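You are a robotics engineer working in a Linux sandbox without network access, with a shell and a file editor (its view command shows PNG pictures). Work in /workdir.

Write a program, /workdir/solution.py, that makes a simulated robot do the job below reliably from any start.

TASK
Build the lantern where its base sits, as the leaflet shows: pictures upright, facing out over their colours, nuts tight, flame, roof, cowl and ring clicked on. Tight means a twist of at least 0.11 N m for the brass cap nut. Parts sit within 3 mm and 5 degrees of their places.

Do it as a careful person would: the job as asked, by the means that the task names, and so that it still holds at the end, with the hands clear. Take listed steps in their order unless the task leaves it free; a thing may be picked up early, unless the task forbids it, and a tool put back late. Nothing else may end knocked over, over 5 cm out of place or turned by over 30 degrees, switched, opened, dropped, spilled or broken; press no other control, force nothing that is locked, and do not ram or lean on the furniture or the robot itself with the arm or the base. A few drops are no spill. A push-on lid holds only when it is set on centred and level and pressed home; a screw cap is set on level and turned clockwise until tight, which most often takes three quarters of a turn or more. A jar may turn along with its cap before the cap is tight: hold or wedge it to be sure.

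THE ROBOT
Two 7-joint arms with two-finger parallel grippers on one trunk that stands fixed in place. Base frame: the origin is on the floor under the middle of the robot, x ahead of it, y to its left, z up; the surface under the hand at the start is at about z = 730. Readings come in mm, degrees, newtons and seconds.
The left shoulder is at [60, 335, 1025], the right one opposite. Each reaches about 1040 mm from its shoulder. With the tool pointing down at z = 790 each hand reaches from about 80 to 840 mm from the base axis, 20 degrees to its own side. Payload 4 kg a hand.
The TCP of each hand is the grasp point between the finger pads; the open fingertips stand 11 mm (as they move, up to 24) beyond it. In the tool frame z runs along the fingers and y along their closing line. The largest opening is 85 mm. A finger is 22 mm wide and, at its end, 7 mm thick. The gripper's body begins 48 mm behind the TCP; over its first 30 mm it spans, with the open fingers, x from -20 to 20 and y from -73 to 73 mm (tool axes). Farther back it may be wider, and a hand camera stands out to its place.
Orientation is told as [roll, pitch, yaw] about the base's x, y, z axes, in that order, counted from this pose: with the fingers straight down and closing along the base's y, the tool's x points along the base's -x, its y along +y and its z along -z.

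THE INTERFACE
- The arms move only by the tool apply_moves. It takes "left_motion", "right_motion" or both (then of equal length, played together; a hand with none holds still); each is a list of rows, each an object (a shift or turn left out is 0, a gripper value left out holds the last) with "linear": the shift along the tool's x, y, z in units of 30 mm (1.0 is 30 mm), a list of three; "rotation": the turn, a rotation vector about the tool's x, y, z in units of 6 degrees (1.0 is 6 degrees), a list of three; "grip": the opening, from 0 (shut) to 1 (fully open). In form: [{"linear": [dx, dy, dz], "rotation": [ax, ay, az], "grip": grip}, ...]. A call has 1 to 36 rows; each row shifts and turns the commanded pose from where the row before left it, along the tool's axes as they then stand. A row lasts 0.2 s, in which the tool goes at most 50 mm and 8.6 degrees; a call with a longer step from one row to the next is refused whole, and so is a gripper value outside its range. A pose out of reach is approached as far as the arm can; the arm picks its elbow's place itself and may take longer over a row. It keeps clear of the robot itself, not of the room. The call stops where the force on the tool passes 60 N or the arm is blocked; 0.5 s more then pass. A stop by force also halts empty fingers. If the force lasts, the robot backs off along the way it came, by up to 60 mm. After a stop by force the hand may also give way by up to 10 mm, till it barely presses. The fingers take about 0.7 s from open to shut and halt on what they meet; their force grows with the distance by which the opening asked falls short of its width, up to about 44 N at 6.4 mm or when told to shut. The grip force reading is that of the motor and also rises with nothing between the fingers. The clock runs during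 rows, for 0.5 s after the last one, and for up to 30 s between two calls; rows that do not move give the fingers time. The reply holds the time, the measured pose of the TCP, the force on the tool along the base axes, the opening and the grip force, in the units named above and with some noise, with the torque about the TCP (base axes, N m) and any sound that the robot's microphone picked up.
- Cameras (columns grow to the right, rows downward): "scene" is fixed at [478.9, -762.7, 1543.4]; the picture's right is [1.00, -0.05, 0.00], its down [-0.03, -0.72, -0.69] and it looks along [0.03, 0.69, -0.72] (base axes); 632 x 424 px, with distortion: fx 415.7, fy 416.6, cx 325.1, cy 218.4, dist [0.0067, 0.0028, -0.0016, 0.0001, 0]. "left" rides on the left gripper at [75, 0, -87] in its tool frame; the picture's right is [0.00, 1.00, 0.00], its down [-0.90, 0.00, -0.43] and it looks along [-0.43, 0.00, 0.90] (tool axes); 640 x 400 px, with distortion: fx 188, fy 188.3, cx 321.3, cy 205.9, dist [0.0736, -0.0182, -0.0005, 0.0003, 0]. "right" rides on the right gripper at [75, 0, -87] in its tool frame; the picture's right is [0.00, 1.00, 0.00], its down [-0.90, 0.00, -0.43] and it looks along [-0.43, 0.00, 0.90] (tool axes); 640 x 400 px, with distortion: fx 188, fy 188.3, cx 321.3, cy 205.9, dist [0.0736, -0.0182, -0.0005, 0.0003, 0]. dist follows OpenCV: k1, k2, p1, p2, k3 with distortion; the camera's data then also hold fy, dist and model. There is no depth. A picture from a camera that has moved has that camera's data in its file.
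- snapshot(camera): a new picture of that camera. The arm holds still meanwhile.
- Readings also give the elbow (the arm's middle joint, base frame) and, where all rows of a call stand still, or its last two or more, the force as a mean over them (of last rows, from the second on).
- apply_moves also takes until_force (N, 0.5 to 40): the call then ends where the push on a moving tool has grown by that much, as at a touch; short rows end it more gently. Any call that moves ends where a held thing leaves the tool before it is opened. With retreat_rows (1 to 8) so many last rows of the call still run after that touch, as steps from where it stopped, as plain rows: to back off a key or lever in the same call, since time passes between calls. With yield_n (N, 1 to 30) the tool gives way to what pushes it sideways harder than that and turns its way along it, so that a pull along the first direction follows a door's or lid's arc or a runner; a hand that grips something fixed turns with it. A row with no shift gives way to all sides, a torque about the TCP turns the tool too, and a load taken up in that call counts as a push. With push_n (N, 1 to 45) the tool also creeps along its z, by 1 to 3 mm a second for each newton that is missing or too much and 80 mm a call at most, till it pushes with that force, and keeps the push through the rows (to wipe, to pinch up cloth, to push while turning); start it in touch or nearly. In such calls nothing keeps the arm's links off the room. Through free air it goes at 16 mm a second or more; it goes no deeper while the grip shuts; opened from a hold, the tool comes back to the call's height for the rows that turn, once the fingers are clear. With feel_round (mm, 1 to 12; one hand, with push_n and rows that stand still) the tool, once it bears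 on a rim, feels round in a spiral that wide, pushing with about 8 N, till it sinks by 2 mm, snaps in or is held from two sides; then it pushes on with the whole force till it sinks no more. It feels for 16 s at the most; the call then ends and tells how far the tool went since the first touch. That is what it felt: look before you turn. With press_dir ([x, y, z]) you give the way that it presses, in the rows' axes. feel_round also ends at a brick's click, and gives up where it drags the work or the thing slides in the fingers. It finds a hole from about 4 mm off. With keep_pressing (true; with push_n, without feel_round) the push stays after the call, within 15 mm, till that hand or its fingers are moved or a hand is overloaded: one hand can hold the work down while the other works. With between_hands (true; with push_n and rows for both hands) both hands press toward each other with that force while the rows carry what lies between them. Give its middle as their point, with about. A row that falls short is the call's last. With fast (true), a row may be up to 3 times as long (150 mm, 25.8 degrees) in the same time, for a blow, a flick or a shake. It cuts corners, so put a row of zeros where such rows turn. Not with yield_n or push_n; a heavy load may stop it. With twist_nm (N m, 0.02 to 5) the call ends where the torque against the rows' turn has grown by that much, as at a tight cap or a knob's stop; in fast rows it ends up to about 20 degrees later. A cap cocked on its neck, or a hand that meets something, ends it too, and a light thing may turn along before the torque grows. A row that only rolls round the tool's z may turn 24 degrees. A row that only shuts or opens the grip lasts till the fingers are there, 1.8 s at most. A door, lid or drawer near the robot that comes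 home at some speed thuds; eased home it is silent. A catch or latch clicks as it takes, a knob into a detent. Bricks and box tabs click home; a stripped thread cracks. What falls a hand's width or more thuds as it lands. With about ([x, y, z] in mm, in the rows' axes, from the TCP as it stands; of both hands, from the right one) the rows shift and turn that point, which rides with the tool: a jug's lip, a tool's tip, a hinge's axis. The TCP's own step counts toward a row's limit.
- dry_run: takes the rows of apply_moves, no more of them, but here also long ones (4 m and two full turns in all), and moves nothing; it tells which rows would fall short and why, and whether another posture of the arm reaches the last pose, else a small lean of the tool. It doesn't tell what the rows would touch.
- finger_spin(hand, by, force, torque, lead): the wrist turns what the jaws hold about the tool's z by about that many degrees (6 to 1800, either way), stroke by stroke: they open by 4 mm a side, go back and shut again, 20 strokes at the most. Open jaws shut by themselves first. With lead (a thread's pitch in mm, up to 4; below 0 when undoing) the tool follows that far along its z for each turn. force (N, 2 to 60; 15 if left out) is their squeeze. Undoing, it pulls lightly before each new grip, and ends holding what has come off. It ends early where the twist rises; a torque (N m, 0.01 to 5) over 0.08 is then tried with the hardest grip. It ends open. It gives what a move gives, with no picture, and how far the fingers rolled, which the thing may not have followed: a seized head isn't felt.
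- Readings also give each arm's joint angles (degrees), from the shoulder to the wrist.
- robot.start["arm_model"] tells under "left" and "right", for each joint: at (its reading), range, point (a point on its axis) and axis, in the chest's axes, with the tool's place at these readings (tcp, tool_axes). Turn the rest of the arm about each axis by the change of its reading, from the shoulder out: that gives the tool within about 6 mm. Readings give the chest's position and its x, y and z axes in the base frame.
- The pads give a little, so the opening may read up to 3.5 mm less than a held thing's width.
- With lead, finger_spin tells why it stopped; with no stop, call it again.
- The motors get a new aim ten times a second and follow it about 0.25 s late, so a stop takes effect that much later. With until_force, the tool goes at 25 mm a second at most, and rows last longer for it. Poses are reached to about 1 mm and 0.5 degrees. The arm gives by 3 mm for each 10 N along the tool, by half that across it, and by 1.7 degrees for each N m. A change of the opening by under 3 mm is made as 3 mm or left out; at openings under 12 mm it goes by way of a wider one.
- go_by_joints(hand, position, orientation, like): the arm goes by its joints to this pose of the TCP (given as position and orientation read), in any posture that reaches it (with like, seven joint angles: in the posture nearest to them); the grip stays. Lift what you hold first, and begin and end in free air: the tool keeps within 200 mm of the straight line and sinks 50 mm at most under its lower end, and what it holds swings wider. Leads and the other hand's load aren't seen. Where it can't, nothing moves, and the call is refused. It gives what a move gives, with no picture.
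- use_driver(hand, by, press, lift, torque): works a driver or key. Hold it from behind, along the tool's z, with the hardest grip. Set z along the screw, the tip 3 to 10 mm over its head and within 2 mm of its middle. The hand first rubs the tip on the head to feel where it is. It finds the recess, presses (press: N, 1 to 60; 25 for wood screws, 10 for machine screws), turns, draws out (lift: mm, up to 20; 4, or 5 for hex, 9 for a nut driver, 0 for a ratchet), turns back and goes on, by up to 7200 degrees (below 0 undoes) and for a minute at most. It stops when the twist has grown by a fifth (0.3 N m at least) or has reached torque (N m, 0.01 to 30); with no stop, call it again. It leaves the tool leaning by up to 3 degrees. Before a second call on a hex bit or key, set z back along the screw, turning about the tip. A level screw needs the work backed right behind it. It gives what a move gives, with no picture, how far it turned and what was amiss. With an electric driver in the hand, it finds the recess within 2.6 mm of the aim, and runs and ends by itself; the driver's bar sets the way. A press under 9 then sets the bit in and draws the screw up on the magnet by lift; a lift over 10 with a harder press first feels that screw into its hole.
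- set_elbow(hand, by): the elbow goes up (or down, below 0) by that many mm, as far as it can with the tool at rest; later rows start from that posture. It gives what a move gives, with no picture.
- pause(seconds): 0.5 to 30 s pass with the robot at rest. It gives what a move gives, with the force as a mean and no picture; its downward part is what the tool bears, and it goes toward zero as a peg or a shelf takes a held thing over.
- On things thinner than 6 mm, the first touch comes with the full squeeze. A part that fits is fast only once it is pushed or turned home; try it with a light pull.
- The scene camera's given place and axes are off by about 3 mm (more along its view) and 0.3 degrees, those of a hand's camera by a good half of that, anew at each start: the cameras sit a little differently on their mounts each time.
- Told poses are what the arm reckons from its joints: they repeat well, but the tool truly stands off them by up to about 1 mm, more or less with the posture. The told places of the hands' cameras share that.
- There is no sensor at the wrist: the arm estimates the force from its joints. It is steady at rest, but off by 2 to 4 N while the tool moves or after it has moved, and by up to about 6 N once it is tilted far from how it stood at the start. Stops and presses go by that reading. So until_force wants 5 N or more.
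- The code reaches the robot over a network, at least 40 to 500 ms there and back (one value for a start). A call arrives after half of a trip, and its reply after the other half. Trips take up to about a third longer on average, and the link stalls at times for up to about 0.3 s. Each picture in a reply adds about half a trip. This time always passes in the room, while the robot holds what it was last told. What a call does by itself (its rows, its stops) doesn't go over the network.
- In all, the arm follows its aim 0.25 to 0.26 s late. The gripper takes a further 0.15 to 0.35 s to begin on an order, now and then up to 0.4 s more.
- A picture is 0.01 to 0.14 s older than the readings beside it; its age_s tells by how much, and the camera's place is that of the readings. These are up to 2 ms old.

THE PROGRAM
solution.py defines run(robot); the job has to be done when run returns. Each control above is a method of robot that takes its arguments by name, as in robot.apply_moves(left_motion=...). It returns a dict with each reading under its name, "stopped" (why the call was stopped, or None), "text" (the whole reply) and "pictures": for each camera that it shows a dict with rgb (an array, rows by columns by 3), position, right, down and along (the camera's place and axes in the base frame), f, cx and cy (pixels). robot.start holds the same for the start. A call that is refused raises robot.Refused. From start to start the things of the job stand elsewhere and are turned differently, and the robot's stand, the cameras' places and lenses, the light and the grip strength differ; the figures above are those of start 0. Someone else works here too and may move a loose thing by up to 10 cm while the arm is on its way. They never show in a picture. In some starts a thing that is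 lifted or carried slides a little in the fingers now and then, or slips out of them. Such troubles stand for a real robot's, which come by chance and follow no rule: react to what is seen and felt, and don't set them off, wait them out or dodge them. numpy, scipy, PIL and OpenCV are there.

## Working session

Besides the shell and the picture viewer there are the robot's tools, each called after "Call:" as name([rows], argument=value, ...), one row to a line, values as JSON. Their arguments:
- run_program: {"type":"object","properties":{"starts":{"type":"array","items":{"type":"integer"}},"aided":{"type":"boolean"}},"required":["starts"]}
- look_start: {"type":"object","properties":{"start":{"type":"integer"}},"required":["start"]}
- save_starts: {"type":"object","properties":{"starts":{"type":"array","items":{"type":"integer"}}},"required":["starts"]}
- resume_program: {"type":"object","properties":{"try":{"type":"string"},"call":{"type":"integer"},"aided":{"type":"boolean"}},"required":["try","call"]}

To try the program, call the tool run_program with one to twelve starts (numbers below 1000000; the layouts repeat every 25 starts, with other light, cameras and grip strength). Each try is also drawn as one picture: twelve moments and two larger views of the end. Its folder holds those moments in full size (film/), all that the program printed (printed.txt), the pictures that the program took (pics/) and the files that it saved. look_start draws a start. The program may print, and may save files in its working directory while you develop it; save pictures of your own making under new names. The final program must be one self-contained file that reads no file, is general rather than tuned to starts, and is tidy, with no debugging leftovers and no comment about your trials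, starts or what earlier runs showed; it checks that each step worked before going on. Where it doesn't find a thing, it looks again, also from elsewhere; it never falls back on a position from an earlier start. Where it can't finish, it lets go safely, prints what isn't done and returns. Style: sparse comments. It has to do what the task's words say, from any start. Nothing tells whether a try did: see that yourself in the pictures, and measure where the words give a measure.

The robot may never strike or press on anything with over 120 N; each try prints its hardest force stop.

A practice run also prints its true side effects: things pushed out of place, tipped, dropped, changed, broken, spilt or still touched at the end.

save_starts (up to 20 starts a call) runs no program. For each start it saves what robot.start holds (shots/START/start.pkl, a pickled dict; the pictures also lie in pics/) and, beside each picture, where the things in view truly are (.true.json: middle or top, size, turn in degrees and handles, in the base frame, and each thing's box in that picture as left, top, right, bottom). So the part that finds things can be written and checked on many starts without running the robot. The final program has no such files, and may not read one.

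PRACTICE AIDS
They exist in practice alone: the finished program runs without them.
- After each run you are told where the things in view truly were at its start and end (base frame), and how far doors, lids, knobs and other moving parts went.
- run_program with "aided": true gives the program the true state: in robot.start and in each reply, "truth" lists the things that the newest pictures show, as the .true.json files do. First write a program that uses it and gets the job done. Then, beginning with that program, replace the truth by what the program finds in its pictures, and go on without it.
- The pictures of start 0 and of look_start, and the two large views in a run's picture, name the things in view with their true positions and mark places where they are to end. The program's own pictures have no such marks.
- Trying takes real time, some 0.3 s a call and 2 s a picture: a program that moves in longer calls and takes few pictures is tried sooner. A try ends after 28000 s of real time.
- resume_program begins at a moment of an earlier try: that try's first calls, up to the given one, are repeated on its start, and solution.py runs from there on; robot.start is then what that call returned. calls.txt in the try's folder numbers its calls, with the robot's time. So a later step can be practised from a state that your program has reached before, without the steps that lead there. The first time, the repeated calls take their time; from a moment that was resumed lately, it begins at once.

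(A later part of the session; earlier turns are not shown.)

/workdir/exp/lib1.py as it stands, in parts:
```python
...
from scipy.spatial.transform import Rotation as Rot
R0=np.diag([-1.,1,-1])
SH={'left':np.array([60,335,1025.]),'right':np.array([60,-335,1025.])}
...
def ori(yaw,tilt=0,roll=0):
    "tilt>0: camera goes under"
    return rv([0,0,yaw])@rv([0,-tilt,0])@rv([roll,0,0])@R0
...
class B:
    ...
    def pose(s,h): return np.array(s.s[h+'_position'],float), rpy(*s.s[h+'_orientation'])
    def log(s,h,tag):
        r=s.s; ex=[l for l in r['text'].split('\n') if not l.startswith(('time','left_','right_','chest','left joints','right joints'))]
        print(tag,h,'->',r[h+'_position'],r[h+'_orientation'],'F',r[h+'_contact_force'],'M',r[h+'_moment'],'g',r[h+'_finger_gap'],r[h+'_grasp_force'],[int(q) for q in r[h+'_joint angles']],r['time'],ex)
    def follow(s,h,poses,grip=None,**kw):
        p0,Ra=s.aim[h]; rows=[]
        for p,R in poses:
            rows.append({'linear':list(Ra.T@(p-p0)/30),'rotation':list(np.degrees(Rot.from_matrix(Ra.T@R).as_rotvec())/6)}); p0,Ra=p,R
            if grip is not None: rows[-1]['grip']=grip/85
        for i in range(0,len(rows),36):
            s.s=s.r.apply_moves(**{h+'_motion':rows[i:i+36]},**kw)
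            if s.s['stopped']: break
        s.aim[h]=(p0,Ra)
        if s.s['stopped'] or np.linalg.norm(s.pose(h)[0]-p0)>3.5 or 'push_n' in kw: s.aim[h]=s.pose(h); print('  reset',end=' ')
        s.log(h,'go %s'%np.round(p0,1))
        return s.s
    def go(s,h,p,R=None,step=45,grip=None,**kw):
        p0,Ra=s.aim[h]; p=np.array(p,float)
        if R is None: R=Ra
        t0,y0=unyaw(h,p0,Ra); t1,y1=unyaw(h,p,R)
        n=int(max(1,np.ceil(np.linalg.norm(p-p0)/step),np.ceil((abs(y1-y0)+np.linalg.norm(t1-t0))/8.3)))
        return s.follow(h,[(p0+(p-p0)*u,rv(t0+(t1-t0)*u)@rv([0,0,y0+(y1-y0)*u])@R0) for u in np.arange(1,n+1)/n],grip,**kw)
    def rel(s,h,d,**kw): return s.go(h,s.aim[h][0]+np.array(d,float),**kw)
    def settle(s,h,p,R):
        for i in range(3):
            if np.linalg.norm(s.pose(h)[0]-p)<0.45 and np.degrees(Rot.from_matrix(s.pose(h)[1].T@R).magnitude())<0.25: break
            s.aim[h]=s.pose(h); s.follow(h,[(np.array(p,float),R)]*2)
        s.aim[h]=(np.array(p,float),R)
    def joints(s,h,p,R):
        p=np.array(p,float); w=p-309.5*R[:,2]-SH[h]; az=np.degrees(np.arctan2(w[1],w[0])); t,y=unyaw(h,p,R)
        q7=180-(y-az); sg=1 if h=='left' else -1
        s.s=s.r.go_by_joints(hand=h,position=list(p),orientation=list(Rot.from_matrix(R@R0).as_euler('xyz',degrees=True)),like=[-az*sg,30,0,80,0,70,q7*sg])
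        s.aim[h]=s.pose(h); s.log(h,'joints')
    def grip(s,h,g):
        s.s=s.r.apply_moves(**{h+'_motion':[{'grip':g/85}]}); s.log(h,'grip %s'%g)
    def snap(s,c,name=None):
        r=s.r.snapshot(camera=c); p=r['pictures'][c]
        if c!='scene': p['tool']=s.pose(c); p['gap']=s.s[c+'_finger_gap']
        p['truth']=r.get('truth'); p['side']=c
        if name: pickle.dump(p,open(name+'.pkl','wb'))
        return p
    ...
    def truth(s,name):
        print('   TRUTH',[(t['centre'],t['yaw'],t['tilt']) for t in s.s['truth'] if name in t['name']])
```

View /tmp/m.png

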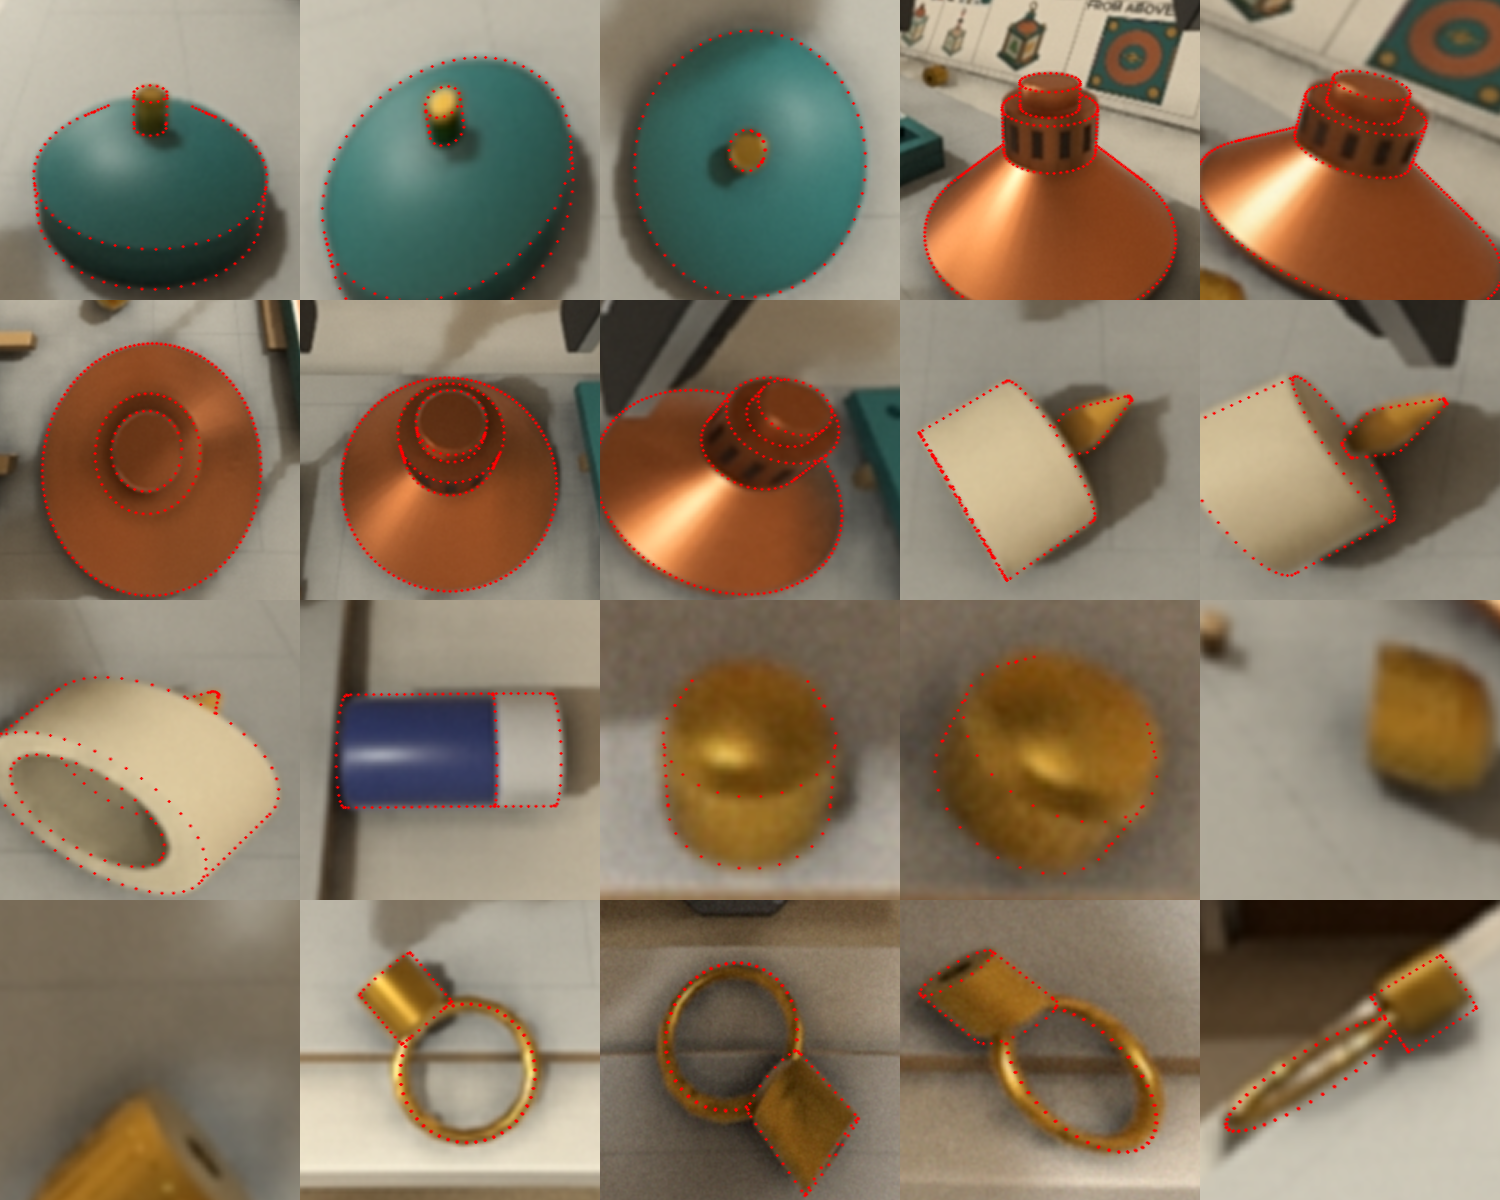

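```bash
cd /workdir
python3 - <<'E'
s=open('/workdir/exp/lib1.py').read()
s=s.replace("R0=np.diag","_LOG=open('log.txt','w'); _print=print\ndef print(*a,**k): _print(*a,**k,file=_LOG,flush=True)\nR0=np.diag",1)
s=s.replace(">3.5 or 'push_n' in kw",">15 or 'push_n' in kw")
s=s.replace("'M',r[h+'_moment'],","").replace("[int(q) for q in r[h+'_joint angles']],","")
s+='''
def tip(g): return np.sqrt(57.15**2-(g/2-4.9)**2)-33
A=lambda *v: np.array(v,float)
def take(b,h,G,R,width,depth,extra=16,back=60,name=None,up=60):
    G=A(*G); p=G+(depth-tip(width))*R[:,2]
    q=p-back*R[:,2]
    b.go(h,(q[0],q[1],max(q[2],b.aim[h][0][2])),R,grip=min(85,width+extra))
    b.go(h,q,R); b.go(h,p,R,step=15,until_force=10); b.settle(h,p,R); b.grip(h,0)
    P,Rm=b.pose(h); off=Rm.T@(G-P); off[1]=0
    b.rel(h,(0,0,up),step=15)
    if name: b.snap(h,name)
    return off
def over(b,h,G,R,off,**k): return b.go(h,A(*G)-R@off,R,**k)
def where(b,h,off): P,R=b.pose(h); print('   G at',np.round(P+R@off,1)); return P+R@off
'''
open('/workdir/exp/lib1.py','w').write(s)
E
cat > exp/e4.py <<'E'
def run(robot):
    b=B(robot); h='right'
    b.joints('left',[400,450,1000],ori(180)); b.joints('right',[450,-300,950],ori(180))
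    def put(R,off,g,z0,z1,width,name,force=8):
        b.go(h,A(*b.aim[h][0][:2],960))
        over(b,h,(660,-25,930),R,off); over(b,h,(660,-25,z0+g),R,off,step=30); b.settle(h,*b.aim[h]); b.snap(h,name+'_over')
        over(b,h,(660,-25,z1+g),R,off,step=3,until_force=force); print('bottom',where(b,h,off)[2]-g); b.truth(name)
    def leave(width,name):
        b.grip(h,width+14); b.snap(h,name+'_in'); b.go(h,A(*b.aim[h][0][:2],940)); b.truth(name)
    off=take(b,h,(473,-390,739+16),ori(180),48,7,name='cup_h'); put(ori(180),off,16,764,745,48,'cup'); leave(48,'cup')
    off=take(b,h,(605,-315,739+30),ori(180),38,7,name='body_h'); put(ori(180),off,30,782,748,38,'body'); leave(38,'body')
    off=take(b,h,(612,-399-39,743),ori(270,-45),26,5,name='bat_h'); b.truth('battery'); put(ori(90,45),off,39,803,769,26,'battery'); leave(26,'battery')
    d=A(np.cos(np.radians(-56.6)),np.sin(np.radians(-56.6)),0)
    off=take(b,h,A(486.5,-290.4,758)+14*d,ori(-56.6,-45),38,6,name='flame_h'); b.truth('flame'); put(ori(90,45),off,14,818,790,38,'flame')
    b.rel(h,(0,0,-15),step=2,until_force=30); where(b,h,off); b.truth('flame')
    b.rel(h,(0,0,6),step=2); where(b,h,off); b.truth('flame')
    leave(38,'flame')
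E
cat exp/lib1.py exp/e4.py > solution.py
```

```text
(no output)
```

Call:
run_program(starts=[0], aided=true)

```text
start 0: the program ran to its end; ended at 148 s after 77 calls; force stops 0; side effects: none; picture: runs/007_start0/film.png
truly, at the start (base frame, mm): candle cup middle [473.0, -390.0, 750.0], turned 27.0 degrees; candle body middle [605.0, -315.0, 759.0], turned 180.0 degrees; battery middle [612.0, -425.0, 743.0], turned 1.0 degrees; grooved post middle [760.0, 310.0, 802.0], turned -90.0 degrees; grooved post middle [760.0, 250.0, 802.0], turned -90.0 degrees; grooved post middle [760.0, 190.0, 802.0], turned -90.0 degrees; grooved post middle [760.0, 130.0, 802.0], turned -90.0 degrees; leaf panel middle [665.0, 280.0, 797.0], turned -90.0 degrees; sun panel middle [560.0, 165.0, 797.0], turned -90.0 degrees; wave panel middle [560.0, 280.0, 797.0], turned -90.0 degrees; flower panel middle [665.0, 165.0, 797.0], turned -90.0 degrees; top frame middle [715.0, -310.0, 755.0], turned -90.0 degrees; flame top middle [500.0, -310.0, 758.0], turned 18.0 degrees; brass cap nut middle [821.0, 60.0, 740.0], turned -74.0 degrees; brass cap nut middle [515.0, 256.0, 749.0], turned -169.0 degrees; brass cap nut middle [473.0, 157.0, 749.0], turned 22.0 degrees
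truly, at the end (base frame, mm): candle cup middle [660.0, -26.0, 762.0], turned 23.0 degrees; candle body middle [660.0, -27.0, 775.0], turned 177.0 degrees; battery middle [521.0, -26.0, 752.0], turned -88.0 degrees; grooved post middle [760.0, 310.0, 802.0], turned -90.0 degrees; grooved post middle [760.0, 250.0, 802.0], turned -90.0 degrees; grooved post middle [760.0, 190.0, 802.0], turned -90.0 degrees; grooved post middle [760.0, 130.0, 802.0], turned -90.0 degrees; leaf panel middle [665.0, 280.0, 797.0], turned -90.0 degrees; sun panel middle [560.0, 165.0, 797.0], turned -90.0 degrees; wave panel middle [560.0, 280.0, 797.0], turned -90.0 degrees; flower panel middle [665.0, 165.0, 797.0], turned -90.0 degrees; top frame middle [715.0, -310.0, 755.0], turned -90.0 degrees; flame top middle [652.0, 29.0, 774.0], turned 135.0 degrees; brass cap nut middle [821.0, 60.0, 740.0], turned -74.0 degrees; brass cap nut middle [515.0, 256.0, 749.0], turned -169.0 degrees; brass cap nut middle [473.0, 157.0, 749.0], turned 22.0 degrees
```

```bash
cd /workdir; d=$(ls -d runs/* | tail -1); grep -B1 -E "TRUTH|G at|grip|reset|\['" $d/log.txt | grep -v '^--' | cut -c1-260
```

```text
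go [ 473.  -390.   768.9] right -> [473.4, -390.2, 768.9] [0.0, 0.0, -179.9] F [-0.8, -0.3, -0.2] g 64.4 0.0 23.4 []
grip 0 right -> [473.3, -390.3, 768.8] [0.0, 0.0, 179.7] F [-1.1, -0.3, 0.2] g 48.0 43.0 25.6 []
go [660.3 -25.  793.8] right -> [660.3, -24.5, 792.7] [0.0, 0.0, -179.8] F [-0.3, -0.3, -0.6] g 47.6 41.7 37.9 []
  reset go [660.3 -25.  774.8] right -> [660.2, -24.9, 780.7] [0.0, 0.0, -179.8] F [-1.6, 0.7, 0.2] g 47.6 41.7 40.9 ["stopped in row 7 (right hand): the force on the tool changed by as much as was asked; the commanded pose now lies on the row's line, as far a
   G at [659.9 -24.9 766.9]
bottom 750.9000000000001
   TRUTH [([660.0, -26.0, 763.0], 23.0, 0)]
grip 62 right -> [660.2, -24.9, 780.7] [0.0, 0.0, -179.8] F [-1.2, 0.8, -0.3] g 62.4 0.0 42.3 []
go [660.2 -24.9 940. ] right -> [659.6, -24.8, 939.7] [-0.1, 0.0, -179.7] F [-0.4, 0.6, -0.7] g 62.4 0.1 44.4 []
   TRUTH [([660.0, -26.0, 762.0], 23.0, 0)]
go [ 605.  -315.   784.4] right -> [605.5, -315.1, 784.3] [-0.1, -0.4, 179.9] F [-0.6, 0.7, -0.9] g 54.4 0.1 55.1 []
grip 0 right -> [605.4, -315.6, 784.7] [0.0, -0.3, 179.9] F [-0.8, 0.5, -0.7] g 38.0 44.0 57.4 []
go [660.3 -25.  827.7] right -> [660.3, -24.8, 827.4] [0.0, -0.1, 179.8] F [-0.6, 0.3, -0.4] g 38.0 43.4 68.9 []
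  reset go [660.3 -25.  793.7] right -> [660.8, -24.6, 800.7] [0.0, -0.1, 179.7] F [-1.8, 0.7, 1.1] g 38.0 43.8 72.7 ["stopped in row 12 (right hand): the force on the tool changed by as much as was asked; the commanded pose now lies on the row's line, as far 
   G at [660.5 -24.6 785. ]
bottom 754.9986957359334
   TRUTH [([661.0, -25.0, 775.0], 180.0, 0)]
grip 52 right -> [660.8, -24.5, 800.7] [0.0, -0.1, 179.8] F [-1.5, 0.7, 0.5] g 51.6 0.1 74.2 []
go [660.8 -24.6 940. ] right -> [659.5, -24.2, 939.9] [-0.1, -0.1, 179.8] F [-1.2, 1.3, -0.8] g 51.6 0.1 76.5 []
   TRUTH [([661.0, -25.0, 775.0], 180.0, 0)]
go [ 612.  -451.1  756.1] right -> [611.5, -451.1, 756.0] [-0.3, 45.0, -90.1] F [-2.4, -0.1, -1.4] g 41.6 0.1 89.3 []
grip 0 right -> [612.0, -450.8, 756.0] [0.2, 45.1, -90.0] F [-2.1, 0.3, -2.0] g 25.2 44.3 90.9 []
go [ 612.  -451.1  816.1] right -> [611.2, -451.1, 816.3] [0.2, 45.0, -90.0] F [-2.5, 0.7, -3.6] g 25.2 43.6 92.5 []
   TRUTH [([611.0, -425.0, 803.0], 1.0, 90)]
go [660.  -38.  854.8] right -> [663.3, -35.4, 868.4] [-1.5, -44.0, 91.3] F [3.1, 6.4, 30.2] g 25.2 43.6 102.6 []
  reset go [660.  -38.  854.8] right -> [663.7, -34.6, 867.4] [-1.2, -43.8, 91.6] F [-1.7, 1.4, -1.5] g 25.2 44.0 104.3 ['stops so far: 1', 'stopped in row 2 (right hand): the arm was blocked (hand on something outside); the commanded pose is now the measured 
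go [660.  -38.  854.8] right -> [663.6, -35.7, 867.5] [-1.4, -44.3, 91.7] F [1.8, 5.8, 11.0] g 25.2 43.7 105.5 ['stops so far: 1']
  reset go [660.  -38.  820.8] right -> [663.6, -35.4, 866.7] [-1.6, -44.0, 91.9] F [-2.7, 0.8, -1.1] g 25.2 44.0 107.5 ['stops so far: 1', "stopped in row 3 (right hand): the force on the tool changed by as much as was asked; the commanded pose now lies on th
   G at [663.7 -22.6 853.7]
bottom 814.7025803477559
   TRUTH [([665.0, -23.0, 838.0], -170.0, 2)]
grip 40 right -> [665.1, -36.0, 867.5] [-1.7, -43.9, 92.0] F [0.3, 0.1, -1.9] g 40.4 0.0 109.0 ['stops so far: 1']
go [663.6 -35.4 940. ] right -> [663.1, -35.8, 940.7] [-1.6, -43.8, 91.9] F [-2.8, 0.0, -2.0] g 40.4 0.1 110.6 ['stops so far: 1']
   TRUTH [([521.0, -26.0, 752.0], -88.0, 90)]
go [ 523.9 -347.2  940. ] right -> [523.5, -347.3, 939.4] [0.1, 45.0, -56.7] F [-2.3, 0.9, -2.5] g 54.4 0.0 117.3 ['stops so far: 1']
go [ 523.9 -347.2  812. ] right -> [524.0, -346.4, 811.4] [0.1, 45.2, -56.7] F [-2.5, -0.5, -2.3] g 54.4 0.1 118.7 ['stops so far: 1']
go [ 500.6 -311.8  769.6] right -> [500.5, -311.4, 768.9] [0.0, 45.1, -56.8] F [-2.4, 0.9, -3.1] g 54.4 0.1 121.9 ['stops so far: 1']
go [ 500.6 -311.8  769.6] right -> [500.7, -311.5, 769.3] [0.0, 45.0, -56.8] F [-2.4, 0.9, -3.0] g 54.4 0.0 123.2 ['stops so far: 1']
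grip 0 right -> [500.5, -311.3, 769.7] [0.1, 45.0, -56.4] F [-3.0, 1.3, -2.7] g 37.6 43.4 125.2 ['stops so far: 1']
go [ 500.6 -311.8  829.6] right -> [500.1, -312.2, 830.2] [0.1, 45.0, -56.4] F [-2.2, 0.3, -2.2] g 37.6 43.5 126.8 ['stops so far: 1']
   TRUTH [([499.0, -311.0, 819.0], 33.0, 90)]
go [ 500.6 -311.8  960. ] right -> [500.0, -311.6, 960.6] [0.1, 45.0, -56.3] F [-2.6, 0.2, -3.8] g 37.6 43.5 128.9 ['stops so far: 1']
go [660.  -36.7 941.2] right -> [659.4, -36.7, 940.5] [0.0, -45.2, 90.3] F [-2.8, 0.5, -3.6] g 37.6 42.8 135.5 ['stops so far: 1']
  reset go [660.  -36.7 843.2] right -> [659.5, -30.6, 860.3] [0.7, -43.3, 89.5] F [-2.4, 5.0, 17.2] g 37.6 43.6 137.1 ['stops so far: 1']
  reset go [660.  -36.7 815.2] right -> [658.7, -34.2, 832.3] [-0.4, -45.4, 90.4] F [-2.6, 3.7, -0.9] g 37.6 43.5 139.8 ['stops so far: 1', "stopped in row 7 (right hand): the force on the tool changed by as much as was asked; the commanded pose now lies on th
   G at [658.7 -22.4 821.2]
bottom 807.2268018296229
   TRUTH [([659.0, -24.0, 830.0], -97.0, 1)]
go [658.7 -34.2 817.3] right -> [659.0, -30.4, 829.8] [-0.5, -44.9, 90.5] F [-4.9, 6.1, 13.7] g 37.6 43.3 142.3 ['stops so far: 1']
   G at [659.  -18.7 818.6]
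   TRUTH [([659.0, -20.0, 828.0], -97.0, 1)]
go [658.7 -34.2 823.3] right -> [658.7, -31.2, 830.5] [-0.5, -45.4, 90.5] F [-4.0, 6.6, 4.7] g 37.6 42.8 143.8 ['stops so far: 1']
   G at [658.7 -19.4 819.4]
   TRUTH [([659.0, -21.0, 828.0], -97.0, 1)]
grip 52 right -> [658.3, -29.2, 829.4] [-0.2, -45.1, 90.6] F [-0.8, 3.0, -4.0] g 52.4 0.0 146.1 ['stops so far: 1']
go [658.7 -34.2 940. ] right -> [659.8, -38.2, 940.9] [-0.1, -45.6, 90.1] F [-2.6, 1.9, -2.0] g 52.8 0.2 148.1 ['stops so far: 1']
   TRUTH [([652.0, 29.0, 774.0], 135.0, 126)]
```

```bash
cd /workdir; grep -o "stopped in row.*" runs/007_start0/log.txt | head -2; grep -n " 76.5 s" runs/007_start0/calls.txt
cat > exp/e5.py <<'E'
def run(robot):
    b=B(robot); h='right'
    def put(R,off,g,z0,z1,name,xy=(660,-25),force=8,high=930):
        b.go(h,A(*b.aim[h][0][:2],high+15))
        over(b,h,(*xy,high),R,off); over(b,h,(*xy,z0+g),R,off,step=30); b.settle(h,*b.aim[h]); b.snap(h,name+'_over')
        over(b,h,(*xy,z1+g),R,off,step=5,until_force=force); print('bottom',where(b,h,off)[2]-g); b.truth(name[:4])
    def leave(width,name,back=0):
        b.grip(h,width+14); b.snap(h,name+'_in')
        if back: b.rel(h,-back*b.aim[h][1][:,2],step=15)
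        b.go(h,A(*b.aim[h][0][:2],940)); b.truth(name[:4])
    off=take(b,h,(612,-399-32,743),ori(270,-55),26,5); put(ori(90,35),off,32,750,730,'batt0',(540,-400)); leave(26,'batt0',40)
    off=take(b,h,(540,-400,739+43),ori(180),26,6,name='bat_h'); put(ori(180),off,43,803,750,'battery'); leave(26,'battery')
    d=A(np.cos(np.radians(-56.6)),np.sin(np.radians(-56.6)),0)
    off=take(b,h,A(486.5,-290.4,758)+14*d,ori(-56.6,-60),38,5); put(ori(90,30),off,14,750,730,'flam0',(540,-400)); leave(38,'flam0',40)
    off=take(b,h,(540,-400,739+12),ori(180),38,8,name='flame_h'); put(ori(180),off,12,818,790,'flame')
    b.rel(h,(0,0,-20),step=2,until_force=38); where(b,h,off); b.truth('flame')
    b.rel(h,(0,0,6),step=2); where(b,h,off); b.truth('flame')
    leave(38,'flame')
    b.go(h,(420,-400,980),ori(180))
    h='left'
    for i,(y,xy,e) in enumerate([(130,(715,-80),0),(190,(715,30),0.8),(250,(605,-80),0),(310,(605,30),0)]):
        off=take(b,h,(760,y,739+112),ori(180,-30),20,8,name=f'post{i}_h'); put(ori(180,-30),off,112,903,745,f'post{i}',(xy[0]+e,xy[1]),high=1025); leave(20,f'post{i}',40)
    for n,(x,y),y0,y1,xy in [('flower',(665,165),270,180,(660,30)),('wave',(560,280),270,90,(715,-25)),('sun',(560,165),90,180,(660,-80)),('leaf',(665,280),90,90,(605,-25))]:
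        off=take(b,h,(x,y,739+104),ori(y0,-32),3,8,name=f'{n}_h',up=130); put(ori(y1,-32),off,104,885,750,n,xy,high=1010); leave(3,n,40)
E
cat exp/lib1.py exp/e5.py > solution.py
```

```text
stopped in row 7 (right hand): the force on the tool changed by as much as was asked; the commanded pose now lies on the row's line, as far along as the tool got"]
stopped in row 12 (right hand): the force on the tool changed by as much as was asked; the commanded pose now lies on the row's line, as far along as the tool got"]
40:40 76.5 s apply_moves
```

Call:
resume_program(try="runs/007_start0", call=40, aided=true)

```text
start 0: the program ran to its end; ended at 503 s after 244 calls; force stops 0; side effects: none; picture: runs/008_start0/film.png
truly, at the start (base frame, mm): candle cup middle [473.0, -390.0, 750.0], turned 27.0 degrees; candle body middle [605.0, -315.0, 759.0], turned 180.0 degrees; battery middle [612.0, -425.0, 743.0], turned 1.0 degrees; grooved post middle [760.0, 310.0, 802.0], turned -90.0 degrees; grooved post middle [760.0, 250.0, 802.0], turned -90.0 degrees; grooved post middle [760.0, 190.0, 802.0], turned -90.0 degrees; grooved post middle [760.0, 130.0, 802.0], turned -90.0 degrees; leaf panel middle [665.0, 280.0, 797.0], turned -90.0 degrees; sun panel middle [560.0, 165.0, 797.0], turned -90.0 degrees; wave panel middle [560.0, 280.0, 797.0], turned -90.0 degrees; flower panel middle [665.0, 165.0, 797.0], turned -90.0 degrees; top frame middle [715.0, -310.0, 755.0], turned -90.0 degrees; flame top middle [500.0, -310.0, 758.0], turned 18.0 degrees; brass cap nut middle [821.0, 60.0, 740.0], turned -74.0 degrees; brass cap nut middle [515.0, 256.0, 749.0], turned -169.0 degrees; brass cap nut middle [473.0, 157.0, 749.0],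 turned 22.0 degrees
truly, at the end (base frame, mm): candle cup middle [660.0, -26.0, 762.0], turned 23.0 degrees; candle body middle [659.0, -27.0, 775.0], turned 176.0 degrees; battery middle [537.0, -435.0, 743.0], turned -179.0 degrees; grooved post middle [606.0, 30.0, 814.0], turned -88.0 degrees; grooved post middle [605.0, -81.0, 814.0], turned -89.0 degrees; grooved post middle [715.0, 30.0, 814.0], turned -180.0 degrees; grooved post middle [715.0, -81.0, 814.0], turned -92.0 degrees; leaf panel middle [605.0, -35.0, 920.0], turned -90.0 degrees; sun panel middle [661.0, -80.0, 817.0], turned 0.0 degrees; wave panel middle [771.0, -14.0, 768.0], turned -84.0 degrees; flower panel middle [633.0, 121.0, 758.0], turned -168.0 degrees; top frame middle [715.0, -310.0, 755.0], turned -90.0 degrees; flame top middle [521.0, -398.0, 769.0], turned -97.0 degrees; brass cap nut middle [821.0, 60.0, 740.0], turned -74.0 degrees; brass cap nut middle [515.0, 256.0, 749.0], turned -169.0 degrees; brass cap nut middle [473.0, 157.0, 749.0], turned 22.0 degrees
```

```bash
cd /workdir; d=$(ls -d runs/* | tail -1); grep -E "TRUTH|bottom|grip 0|reset|\['" $d/log.txt | sed 's/(right hand): the force on the tool changed.*/TOUCH/; s/(left hand): the force on the tool changed.*/TOUCH/' | cut -c1-230
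```

```text
grip 0 right -> [611.9, -445.8, 753.2] [0.1, 55.3, -90.1] F [-2.7, 0.5, -2.5] g 25.2 43.6 91.8 []
  reset go [ 540.  -410.3  776.7] right -> [539.3, -410.2, 787.2] [0.1, -35.5, 90.0] F [-1.4, 0.4, -1.7] g 25.2 43.8 110.2 ["stopped in row 4 TOUCH
bottom 740.5436440969248
   TRUTH [([539.0, -401.0, 764.0], -171.0, 1)]
   TRUTH [([539.0, -441.0, 743.0], 180.0, 90)]
grip 0 right -> [540.9, -400.0, 799.0] [0.0, 0.1, -180.0] F [-1.4, 0.9, -0.1] g 0.0 32.3 130.6 []
bottom 749.7032451560913
   TRUTH [([539.0, -441.0, 743.0], 180.0, 90)]
   TRUTH [([539.0, -441.0, 743.0], 180.0, 90)]
grip 0 right -> [502.8, -314.5, 767.1] [0.3, 60.0, -56.1] F [-1.7, 0.7, -1.9] g 38.0 43.3 165.1 []
  reset go [ 540.  -409.1  759.1] right -> [539.3, -410.6, 775.2] [0.1, -29.8, 89.8] F [-0.5, 1.2, 0.6] g 37.6 43.8 181.7 ["stopped in row 3 TOUCH
bottom 746.0744383832424
   TRUTH [([539.0, -398.0, 769.0], -98.0, 27)]
   TRUTH [([538.0, -399.0, 768.0], -99.0, 27)]
  reset go [ 540.  -400.   765.4] right -> [540.0, -400.4, 775.8] [0.2, -0.3, 179.9] F [-1.9, 1.2, 1.1] g 52.4 0.0 195.2 ["stopped in row 4 TOUCH
grip 0 right -> [543.1, -398.0, 769.5] [0.0, 0.5, -179.9] F [1.0, 1.4, 27.0] g 56.8 32.7 201.4 []
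  reset go [ 540.  -400.   825.4] right -> [536.0, -399.4, 804.6] [-1.2, -0.9, -180.0] F [-0.7, 0.1, -0.4] g 0.0 34.2 203.1 ['stopped in row 4 (right hand): the held thing left the tool; the commanded pose is now the measured one'
bottom 789.3221170750946
   TRUTH [([522.0, -397.0, 769.0], -97.0, 30)]
  reset go [663.3 -25.  800.5] right -> [667.4, -24.3, 818.7] [-0.3, 1.5, 179.7] F [-3.5, -1.1, 21.1] g 0.0 33.7 218.9 []
   TRUTH [([522.0, -397.0, 769.0], -97.0, 30)]
   TRUTH [([522.0, -397.0, 769.0], -97.0, 30)]
  reset go [667.4 -24.3 940. ] right -> [665.1, -25.0, 921.0] [-0.1, 0.3, 179.9] F [-1.7, 0.0, -1.2] g 52.0 0.1 224.7 []
   TRUTH [([522.0, -398.0, 769.0], -97.0, 30)]
grip 0 left -> [752.1, 130.3, 864.8] [0.0, 30.0, -179.9] F [-1.1, 0.4, -0.1] g 20.0 44.5 239.8 []
  reset go [707.1 -80.  870.8] left -> [706.2, -79.8, 1009.3] [0.4, 29.9, -179.8] F [0.1, 0.5, -0.1] g 20.0 43.8 255.2 ["stopped in row 7 TOUCH
bottom 883.4865697760367
   TRUTH [([760.0, 310.0, 802.0], -90.0, 0), ([760.0, 250.0, 802.0], -90.0, 0), ([760.0, 190.0, 802.0], -90.0, 0), ([714.0, -80.0, 947.0], -90.0, 1)]
   TRUTH [([760.0, 310.0, 802.0], -90.0, 0), ([760.0, 250.0, 802.0], -90.0, 0), ([760.0, 190.0, 802.0], -90.0, 0), ([715.0, -82.0, 822.0], -53.0, 0)]
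grip 0 left -> [752.4, 190.0, 864.4] [0.1, 29.6, -179.9] F [-0.6, 0.4, -1.0] g 20.0 43.7 274.3 []
  reset go [708.1  30.  870.3] left -> [707.8, 30.4, 1008.1] [0.4, 30.0, -179.4] F [0.9, 0.5, -0.5] g 20.0 43.6 287.1 ["stopped in row 7 TOUCH
bottom 882.7537094342653
   TRUTH [([760.0, 310.0, 802.0], -90.0, 0), ([760.0, 250.0, 802.0], -90.0, 0), ([716.0, 30.0, 946.0], -90.0, 0), ([715.0, -82.0, 822.0], -53.0, 0)]
grip 34 left -> [707.7, 30.3, 1008.7] [0.4, 30.1, -179.4] F [0.8, 0.6, -0.4] g 34.0 0.1 288.5 ['heard: thud']
   TRUTH [([760.0, 310.0, 802.0], -90.0, 0), ([760.0, 250.0, 802.0], -90.0, 0), ([716.0, 30.0, 822.0], -118.0, 0), ([715.0, -82.0, 822.0], -53.0, 0)]
grip 0 left -> [752.0, 249.9, 864.7] [-0.4, 30.1, -179.9] F [0.2, 0.2, -1.7] g 20.0 43.6 304.7 []
  reset go [597.  -80.  870.7] left -> [596.6, -80.2, 876.6] [-0.1, 30.2, -179.9] F [0.1, 1.1, -0.5] g 20.0 43.8 323.6 ["stopped in row 32 TOUCH
bottom 750.913819675012
   TRUTH [([760.0, 310.0, 802.0], -90.0, 0), ([605.0, -80.0, 814.0], -90.0, 0), ([716.0, 30.0, 822.0], -118.0, 0), ([715.0, -82.0, 822.0], -53.0, 0)]
   TRUTH [([760.0, 310.0, 802.0], -90.0, 0), ([605.0, -81.0, 814.0], -90.0, 0), ([716.0, 30.0, 822.0], -118.0, 0), ([715.0, -82.0, 822.0], -53.0, 0)]
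grip 0 left -> [752.2, 309.8, 865.5] [-0.3, 30.1, 179.9] F [0.6, -0.1, -0.7] g 20.0 43.4 341.4 []
  reset go [597.2  30.  871.5] left -> [596.5, 29.5, 877.6] [-0.2, 30.0, 180.0] F [0.6, 0.6, -0.1] g 20.0 43.8 360.9 ["stopped in row 32 TOUCH
bottom 751.0857227161208
   TRUTH [([605.0, 29.0, 814.0], -90.0, 0), ([605.0, -81.0, 814.0], -90.0, 0), ([716.0, 30.0, 822.0], -118.0, 0), ([715.0, -82.0, 822.0], -53.0, 0)]
   TRUTH [([605.0, 30.0, 814.0], -90.0, 0), ([605.0, -81.0, 814.0], -90.0, 0), ([716.0, 30.0, 822.0], -118.0, 0), ([715.0, -82.0, 822.0], -53.0, 0)]
grip 0 left -> [664.1, 156.7, 856.9] [0.4, 32.2, -89.5] F [-1.1, 0.0, -1.4] g 2.8 38.4 379.3 []
  reset go [ 665.   156.5 1025. ] left -> [664.1, 156.3, 1008.8] [0.5, 32.2, -89.5] F [-0.2, 0.5, -1.8] g 2.8 38.4 383.9 ['left hand out of reach, approached as far as the arm can: row 1 (row 1: joint 6 at its end (1 is at the sho
  reset go [651.8  30.  867.9] left -> [652.7, 29.0, 1002.2] [0.5, 32.5, -179.5] F [0.0, 0.4, 0.1] g 2.8 38.8 394.9 ["stopped in row 3 TOUCH
bottom 884.3387332386841
   TRUTH [([661.0, 29.0, 943.0], -180.0, 1)]
   TRUTH [([647.0, 30.0, 925.0], -179.0, 21)]
go [560.  239.7 940. ] left -> [558.9, 241.0, 941.9] [-0.5, 32.5, -90.4] F [-1.1, -0.7, -1.9] g 19.2 0.1 403.9 ['heard: thud']
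grip 0 left -> [560.2, 272.1, 856.0] [0.0, 32.0, -90.2] F [-1.0, 0.4, -1.3] g 2.8 38.6 413.4 []
  reset go [715.  -17.1 867. ] left -> [716.2, -15.4, 1003.3] [-0.6, 32.5, 89.8] F [1.8, 3.1, 0.6] g 2.8 38.3 431.4 ["stopped in row 3 TOUCH
bottom 886.3701315122116
   TRUTH [([717.0, -27.0, 940.0], 90.0, 4)]
   TRUTH [([770.0, -14.0, 769.0], -84.0, 74)]
grip 0 left -> [559.8, 173.3, 856.3] [0.0, 31.9, 89.8] F [1.6, 0.2, -0.6] g 2.8 39.0 448.4 []
  reset go [651.7 -80.  867.3] left -> [652.9, -80.7, 876.3] [0.1, 31.9, 180.0] F [-0.5, -0.1, 0.7] g 2.8 38.4 466.4 ["stopped in row 27 TOUCH
bottom 759.0000202712184
   TRUTH [([661.0, -81.0, 817.0], 0.0, 0)]
   TRUTH [([661.0, -80.0, 817.0], 0.0, 0)]
grip 0 left -> [664.6, 288.5, 856.9] [0.2, 32.2, 90.1] F [1.5, -0.6, -0.9] g 2.8 38.4 485.0 []
  reset go [605.  -16.5 867.9] left -> [604.7, -16.7, 994.7] [-0.2, 32.2, 89.9] F [0.3, 0.0, 0.4] g 2.8 38.8 498.4 ["stopped in row 5 TOUCH
bottom 876.8013056561321
   TRUTH [([605.0, -25.0, 935.0], -90.0, 0)]
   TRUTH [([605.0, -35.0, 920.0], -90.0, 16)]
```

```bash
cd /workdir; sed -i "s/r\['time'\],ex)/r['time'],int(time.time()-_T0),ex)/; s/^_LOG=/_T0=time.time(); _LOG=/" exp/lib1.py
cat >> exp/lib1.py <<'E'
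def feel(b,h,r=4,n=8):
    d=b.pose(h)[1].T@A(0,0,-1)
    b.s=b.r.apply_moves(**{h+'_motion':[{}]*2},push_n=n,feel_round=r,press_dir=list(d)); b.aim[h]=b.pose(h); b.log(h,'FEEL')
def hover(b,h,R,off,g,z0,xy,high):
    b.go(h,A(*b.aim[h][0][:2],min(high+15,1000)))
    over(b,h,(*xy,high),R,off); over(b,h,(*xy,z0+g),R,off,step=30); b.settle(h,*b.aim[h])
def down(b,h,off,g,z1,force=8):
    b.rel(h,(0,0,z1+g-(b.aim[h][0]+b.aim[h][1]@off)[2]),step=5,until_force=force); z=where(b,h,off)[2]-g; print('bottom',z); return z
def leave(b,h,width,name,back=0,z=940):
    b.grip(h,width+14)
    if back: b.rel(h,-back*b.aim[h][1][:,2],step=15)
    b.go(h,A(*b.aim[h][0][:2],z)); b.truth(name[:4])
E
cat > exp/e6.py <<'E'
def run(robot):
    b=B(robot); h='right'; C=(660,-25); S=(570,-280)
    off=take(b,h,(612,-399-32,743),ori(270,-55),26,5); hover(b,h,ori(90,35),off,32,750,S,860); down(b,h,off,32,730); leave(b,h,26,'batt',40,860)
    off=take(b,h,(*S,739+43),ori(180),26,6,name='bat_h'); hover(b,h,ori(180),off,43,803,C,950); down(b,h,off,43,750); leave(b,h,26,'batt')
    d=A(np.cos(np.radians(-56.6)),np.sin(np.radians(-56.6)),0)
    off=take(b,h,A(486.5,-290.4,758)+14*d,ori(-56.6,-60),38,5); hover(b,h,ori(90,30),off,14,750,S,860); down(b,h,off,14,730); leave(b,h,38,'flam',40,860)
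    off=take(b,h,(*S,739+12),ori(180),38,8,name='flame_h'); hover(b,h,ori(180),off,12,815,C,930); b.snap(h,'flame_over'); z=down(b,h,off,12,790); b.truth('flame'); b.truth('batt')
    feel(b,h,3,35); where(b,h,off); b.truth('flame')
    b.rel(h,(0,0,4),step=2); where(b,h,off); b.truth('flame'); b.truth('body'); b.rel(h,(0,0,-4),step=2)
    leave(b,h,38,'flame')
    b.go(h,(420,-400,980),ori(180))
    h='left'
    for i,(y,xy,e) in enumerate([(130,(715,-80),(0,0)),(190,(715,30),(1.7,0)),(250,(605,-80),(0,1.7)),(310,(605,30),(-1.5,-1.5))]):
        R=ori(180,-30)
        off=take(b,h,(760,y,739+112),R,20,8); hover(b,h,R,off,112,900,A(*xy)+e,1025)
        foot=off+R.T@A(0,0,-112)
        if i==0:
            for k in range(10):
                if k<5: b.rel(h,(0,0,-1.2))
                else: b.rel(h,(0,0,-1.2),until_force=8)
                print('FOOT',np.round(b.pose(h)[0]+b.pose(h)[1]@foot,1))
        z=down(b,h,off,112,870); print('FOOT',np.round(b.pose(h)[0]+b.pose(h)[1]@foot,1))
        if z>876: feel(b,h,4,8); b.truth('post')
        z=down(b,h,off,112,745)
        if z>753: b.truth('post'); feel(b,h,4,8); down(b,h,off,112,745)
        leave(b,h,20,'post',40)
    for n,(x,y),y0,y1,xy,e in [('flower',(665,165),270,180,(660,30),(0,1.5)),('wave',(560,280),270,90,(715,-25),(0,2)),('sun',(560,165),90,180,(660,-80),(1.5,1.5)),('leaf',(665,280),90,90,(605,-25),(0,0))]:
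        off=take(b,h,(x,y,739+104),ori(y0,-32),3,10,up=130); hover(b,h,ori(y1,-32),off,104,882,A(*xy)+e,1010)
        z=down(b,h,off,104,865)
        if z>872: feel(b,h,4,8); b.truth(n)
        z=down(b,h,off,104,750)
        leave(b,h,3,n,40)
E
cat exp/lib1.py exp/e6.py > solution.py
cat > tools/lg.sh <<'E'
d=$(ls -d /workdir/runs/* | tail -1); grep -E "TRUTH|bottom|FOOT|FEEL|SPIN|heard|blocked|left the|out of reach" $d/log.txt | sed 's/(right hand): the force on the tool changed.*/TOUCH/; s/(left hand): the force on the tool changed.*/TOUCH/; s/(\[760.0, [0-9.]*, 802.0\], -90.0, 0), //g' | cut -c1-${1:-400}
E
```

```text
(no output)
```

Call:
resume_program(try="runs/007_start0", call=40, aided=true)

```text
start 0: the program ran to its end; ended at 630 s after 241 calls; force stops 0; side effects: lantern flame on the floor; picture: runs/009_start0/film.png
truly, at the start (base frame, mm): candle cup middle [473.0, -390.0, 750.0], turned 27.0 degrees; candle body middle [605.0, -315.0, 759.0], turned 180.0 degrees; battery middle [612.0, -425.0, 743.0], turned 1.0 degrees; grooved post middle [760.0, 310.0, 802.0], turned -90.0 degrees; grooved post middle [760.0, 250.0, 802.0], turned -90.0 degrees; grooved post middle [760.0, 190.0, 802.0], turned -90.0 degrees; grooved post middle [760.0, 130.0, 802.0], turned -90.0 degrees; leaf panel middle [665.0, 280.0, 797.0], turned -90.0 degrees; sun panel middle [560.0, 165.0, 797.0], turned -90.0 degrees; wave panel middle [560.0, 280.0, 797.0], turned -90.0 degrees; flower panel middle [665.0, 165.0, 797.0], turned -90.0 degrees; top frame middle [715.0, -310.0, 755.0], turned -90.0 degrees; flame top middle [500.0, -310.0, 758.0], turned 18.0 degrees; brass cap nut middle [821.0, 60.0, 740.0], turned -74.0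 degrees; brass cap nut middle [515.0, 256.0, 749.0], turned -169.0 degrees; brass cap nut middle [473.0, 157.0, 749.0], turned 22.0 degrees
truly, at the end (base frame, mm): candle cup middle [661.0, -26.0, 762.0], turned 23.0 degrees; candle body middle [661.0, -25.0, 775.0], turned -179.0 degrees; battery middle [660.0, -25.0, 784.0], turned -170.0 degrees; grooved post middle [605.0, 30.0, 814.0], turned -90.0 degrees; grooved post middle [605.0, -81.0, 814.0], turned -92.0 degrees; grooved post middle [716.0, 29.0, 814.0], turned -93.0 degrees; grooved post middle [715.0, -81.0, 814.0], turned -93.0 degrees; leaf panel middle [610.0, -20.0, 911.0], turned -85.0 degrees; sun panel middle [641.0, -107.0, 785.0], turned 93.0 degrees; wave panel middle [715.0, -25.0, 817.0], turned 90.0 degrees; flower panel middle [625.0, 122.0, 754.0], turned 173.0 degrees; top frame middle [715.0, -310.0, 755.0], turned -90.0 degrees; flame top middle [282.0, -258.0, 19.0], turned -25.0 degrees; brass cap nut middle [821.0, 60.0, 740.0], turned -74.0 degrees; brass cap nut middle [515.0, 256.0, 749.0], turned -169.0 degrees; brass cap nut middle [473.0, 157.0, 749.0], turned 22.0 degrees
```

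```bash
cd /workdir; bash tools/lg.sh
```

```text
bottom 738.8893611782273
   TRUTH [([570.0, -281.0, 764.0], -171.0, 0)]
bottom 758.8012798813828
   TRUTH [([660.0, -26.0, 784.0], -170.0, 0)]
  reset go [ 502.5 -314.7  826.7] right -> [503.0, -314.5, 824.2] [0.2, 59.6, -56.6] F [-1.2, 0.4, -4.5] g 23.6 1.9 159.3 80 ['stopped in row 4 (right hand): the held thing left the tool; the commanded pose is now the measured one']
go [ 570.  -288.9  875.2] right -> [569.8, -288.9, 875.9] [0.2, -30.2, 90.0] F [-2.0, 0.8, -1.8] g 0.0 35.6 167.6 88 ['heard: thud, thud']
bottom 736.3420506784316
   TRUTH [([282.0, -258.0, 19.0], -25.0, 90)]
bottom 805.400048130949
   TRUTH [([282.0, -258.0, 19.0], -25.0, 90)]
   TRUTH [([660.0, -26.0, 784.0], -170.0, 0)]
FEEL right -> [659.5, -24.3, 832.5] [0.2, 0.8, 179.9] F [-0.2, -2.4, 8.5] g 0.0 34.2 225.7 182 ['the right tool went since the first touch: [-0.7, 0.9, 0.1]']
   TRUTH [([282.0, -258.0, 19.0], -25.0, 90)]
   TRUTH [([282.0, -258.0, 19.0], -25.0, 90)]
   TRUTH [([661.0, -25.0, 775.0], -179.0, 1)]
   TRUTH [([282.0, -258.0, 19.0], -25.0, 90)]
FOOT [715.1 -80.3 899. ]
FOOT [714.9 -80.3 897.7]
FOOT [714.9 -80.4 896.4]
FOOT [715.  -80.5 895.2]
FOOT [714.7 -80.3 894.3]
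FOOT [714.9 -80.2 892.8]
FOOT [715.  -80.3 891.7]
FOOT [714.9 -80.3 890.6]
FOOT [715.3 -80.3 889.7]
FOOT [715.2 -80.3 888.6]
bottom 884.1587265063943
FOOT [715.8 -80.3 884.2]
FEEL left -> [705.8, -79.2, 929.3] [-0.2, 30.1, 179.8] F [0.4, 0.9, -0.4] g 20.0 43.7 286.4 252 []
   TRUTH [([715.0, -79.0, 864.0], -90.0, 0)]
bottom 753.5433072281363
   TRUTH [([715.0, -80.0, 814.0], -90.0, 0)]
FEEL left -> [709.8, -81.9, 879.1] [-0.1, 30.5, -179.9] F [-3.5, 1.5, 5.9] g 20.0 43.9 307.4 311 ['the left tool went since the first touch: [3.5, -2.1, -0.2]']
bottom 753.373779195848
   TRUTH [([714.0, -82.0, 814.0], -91.0, 0)]
bottom 883.4180175688986
FOOT [716.8  30.2 883.4]
FEEL left -> [709.0, 29.5, 928.8] [-0.4, 30.1, 179.8] F [-0.6, 0.8, -0.2] g 20.0 44.2 348.0 371 ['the left tool went since the first touch: [-0.6, -0.9, -80.1]']
   TRUTH [([717.0, 29.0, 866.0], -90.0, 0), ([714.0, -82.0, 814.0], -91.0, 0)]
bottom 750.8721337458128
   TRUTH [([716.0, 29.0, 814.0], -90.0, 0), ([715.0, -82.0, 814.0], -91.0, 0)]
bottom 869.6864857667824
FOOT [604.4 -79.1 869.7]
bottom 752.4002538874389
   TRUTH [([605.0, -80.0, 814.0], -90.0, 0), ([716.0, 29.0, 814.0], -90.0, 0), ([715.0, -82.0, 814.0], -91.0, 0)]
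bottom 895.6716578684526
FOOT [604.2  27.5 895.7]
FEEL left -> [598.1, 31.7, 942.2] [0.8, 30.5, -179.6] F [-0.8, 0.6, -0.2] g 20.0 43.4 431.1 483 ['the left tool went since the first touch: [2.3, 3.7, -79.9]']
   TRUTH [([605.0, -80.0, 814.0], -90.0, 0), ([716.0, 29.0, 814.0], -90.0, 0), ([714.0, -82.0, 814.0], -91.0, 0)]
bottom 751.1589680623484
   TRUTH [([605.0, -80.0, 814.0], -90.0, 0), ([716.0, 29.0, 814.0], -91.0, 0), ([714.0, -82.0, 814.0], -92.0, 0)]
bottom 876.0624227688055
FEEL left -> [656.7, 32.8, 988.5] [0.4, 31.8, -175.8] F [-0.8, 0.2, 6.7] g 2.8 38.4 483.5 568 ['the left tool went since the first touch: [3.7, 1.8, -3.6]']
   TRUTH [([661.0, 33.0, 931.0], -176.0, 4)]
bottom 870.2790085187244
   TRUTH [([667.0, 34.0, 905.0], -180.0, 45)]
bottom 864.3643915519187
bottom 759.2386036186527
   TRUTH [([715.0, -25.0, 817.0], 90.0, 0)]
bottom 880.7731916298284
FEEL left -> [657.2, -78.0, 996.6] [0.2, 32.4, -176.0] F [-2.9, 2.5, 7.1] g 2.8 38.5 576.9 719 ['the left tool went since the first touch: [3.4, 1.3, -0.5]']
   TRUTH [([666.0, -77.0, 934.0], 4.0, 2)]
bottom 880.4117399119993
   TRUTH [([641.0, -106.0, 785.0], 93.0, 90)]
bottom 876.7383906909863
FEEL left -> [609.2, -19.6, 991.2] [-0.6, 32.6, 91.8] F [0.7, 2.5, 7.1] g 2.8 38.9 624.4 809 ['the left tool went since the first touch: [4.1, -1.7, -1.0]']
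   TRUTH [([610.0, -29.0, 934.0], -88.0, 2)]
bottom 875.5512546938417
   TRUTH [([610.0, -20.0, 911.0], -85.0, 37)]
```

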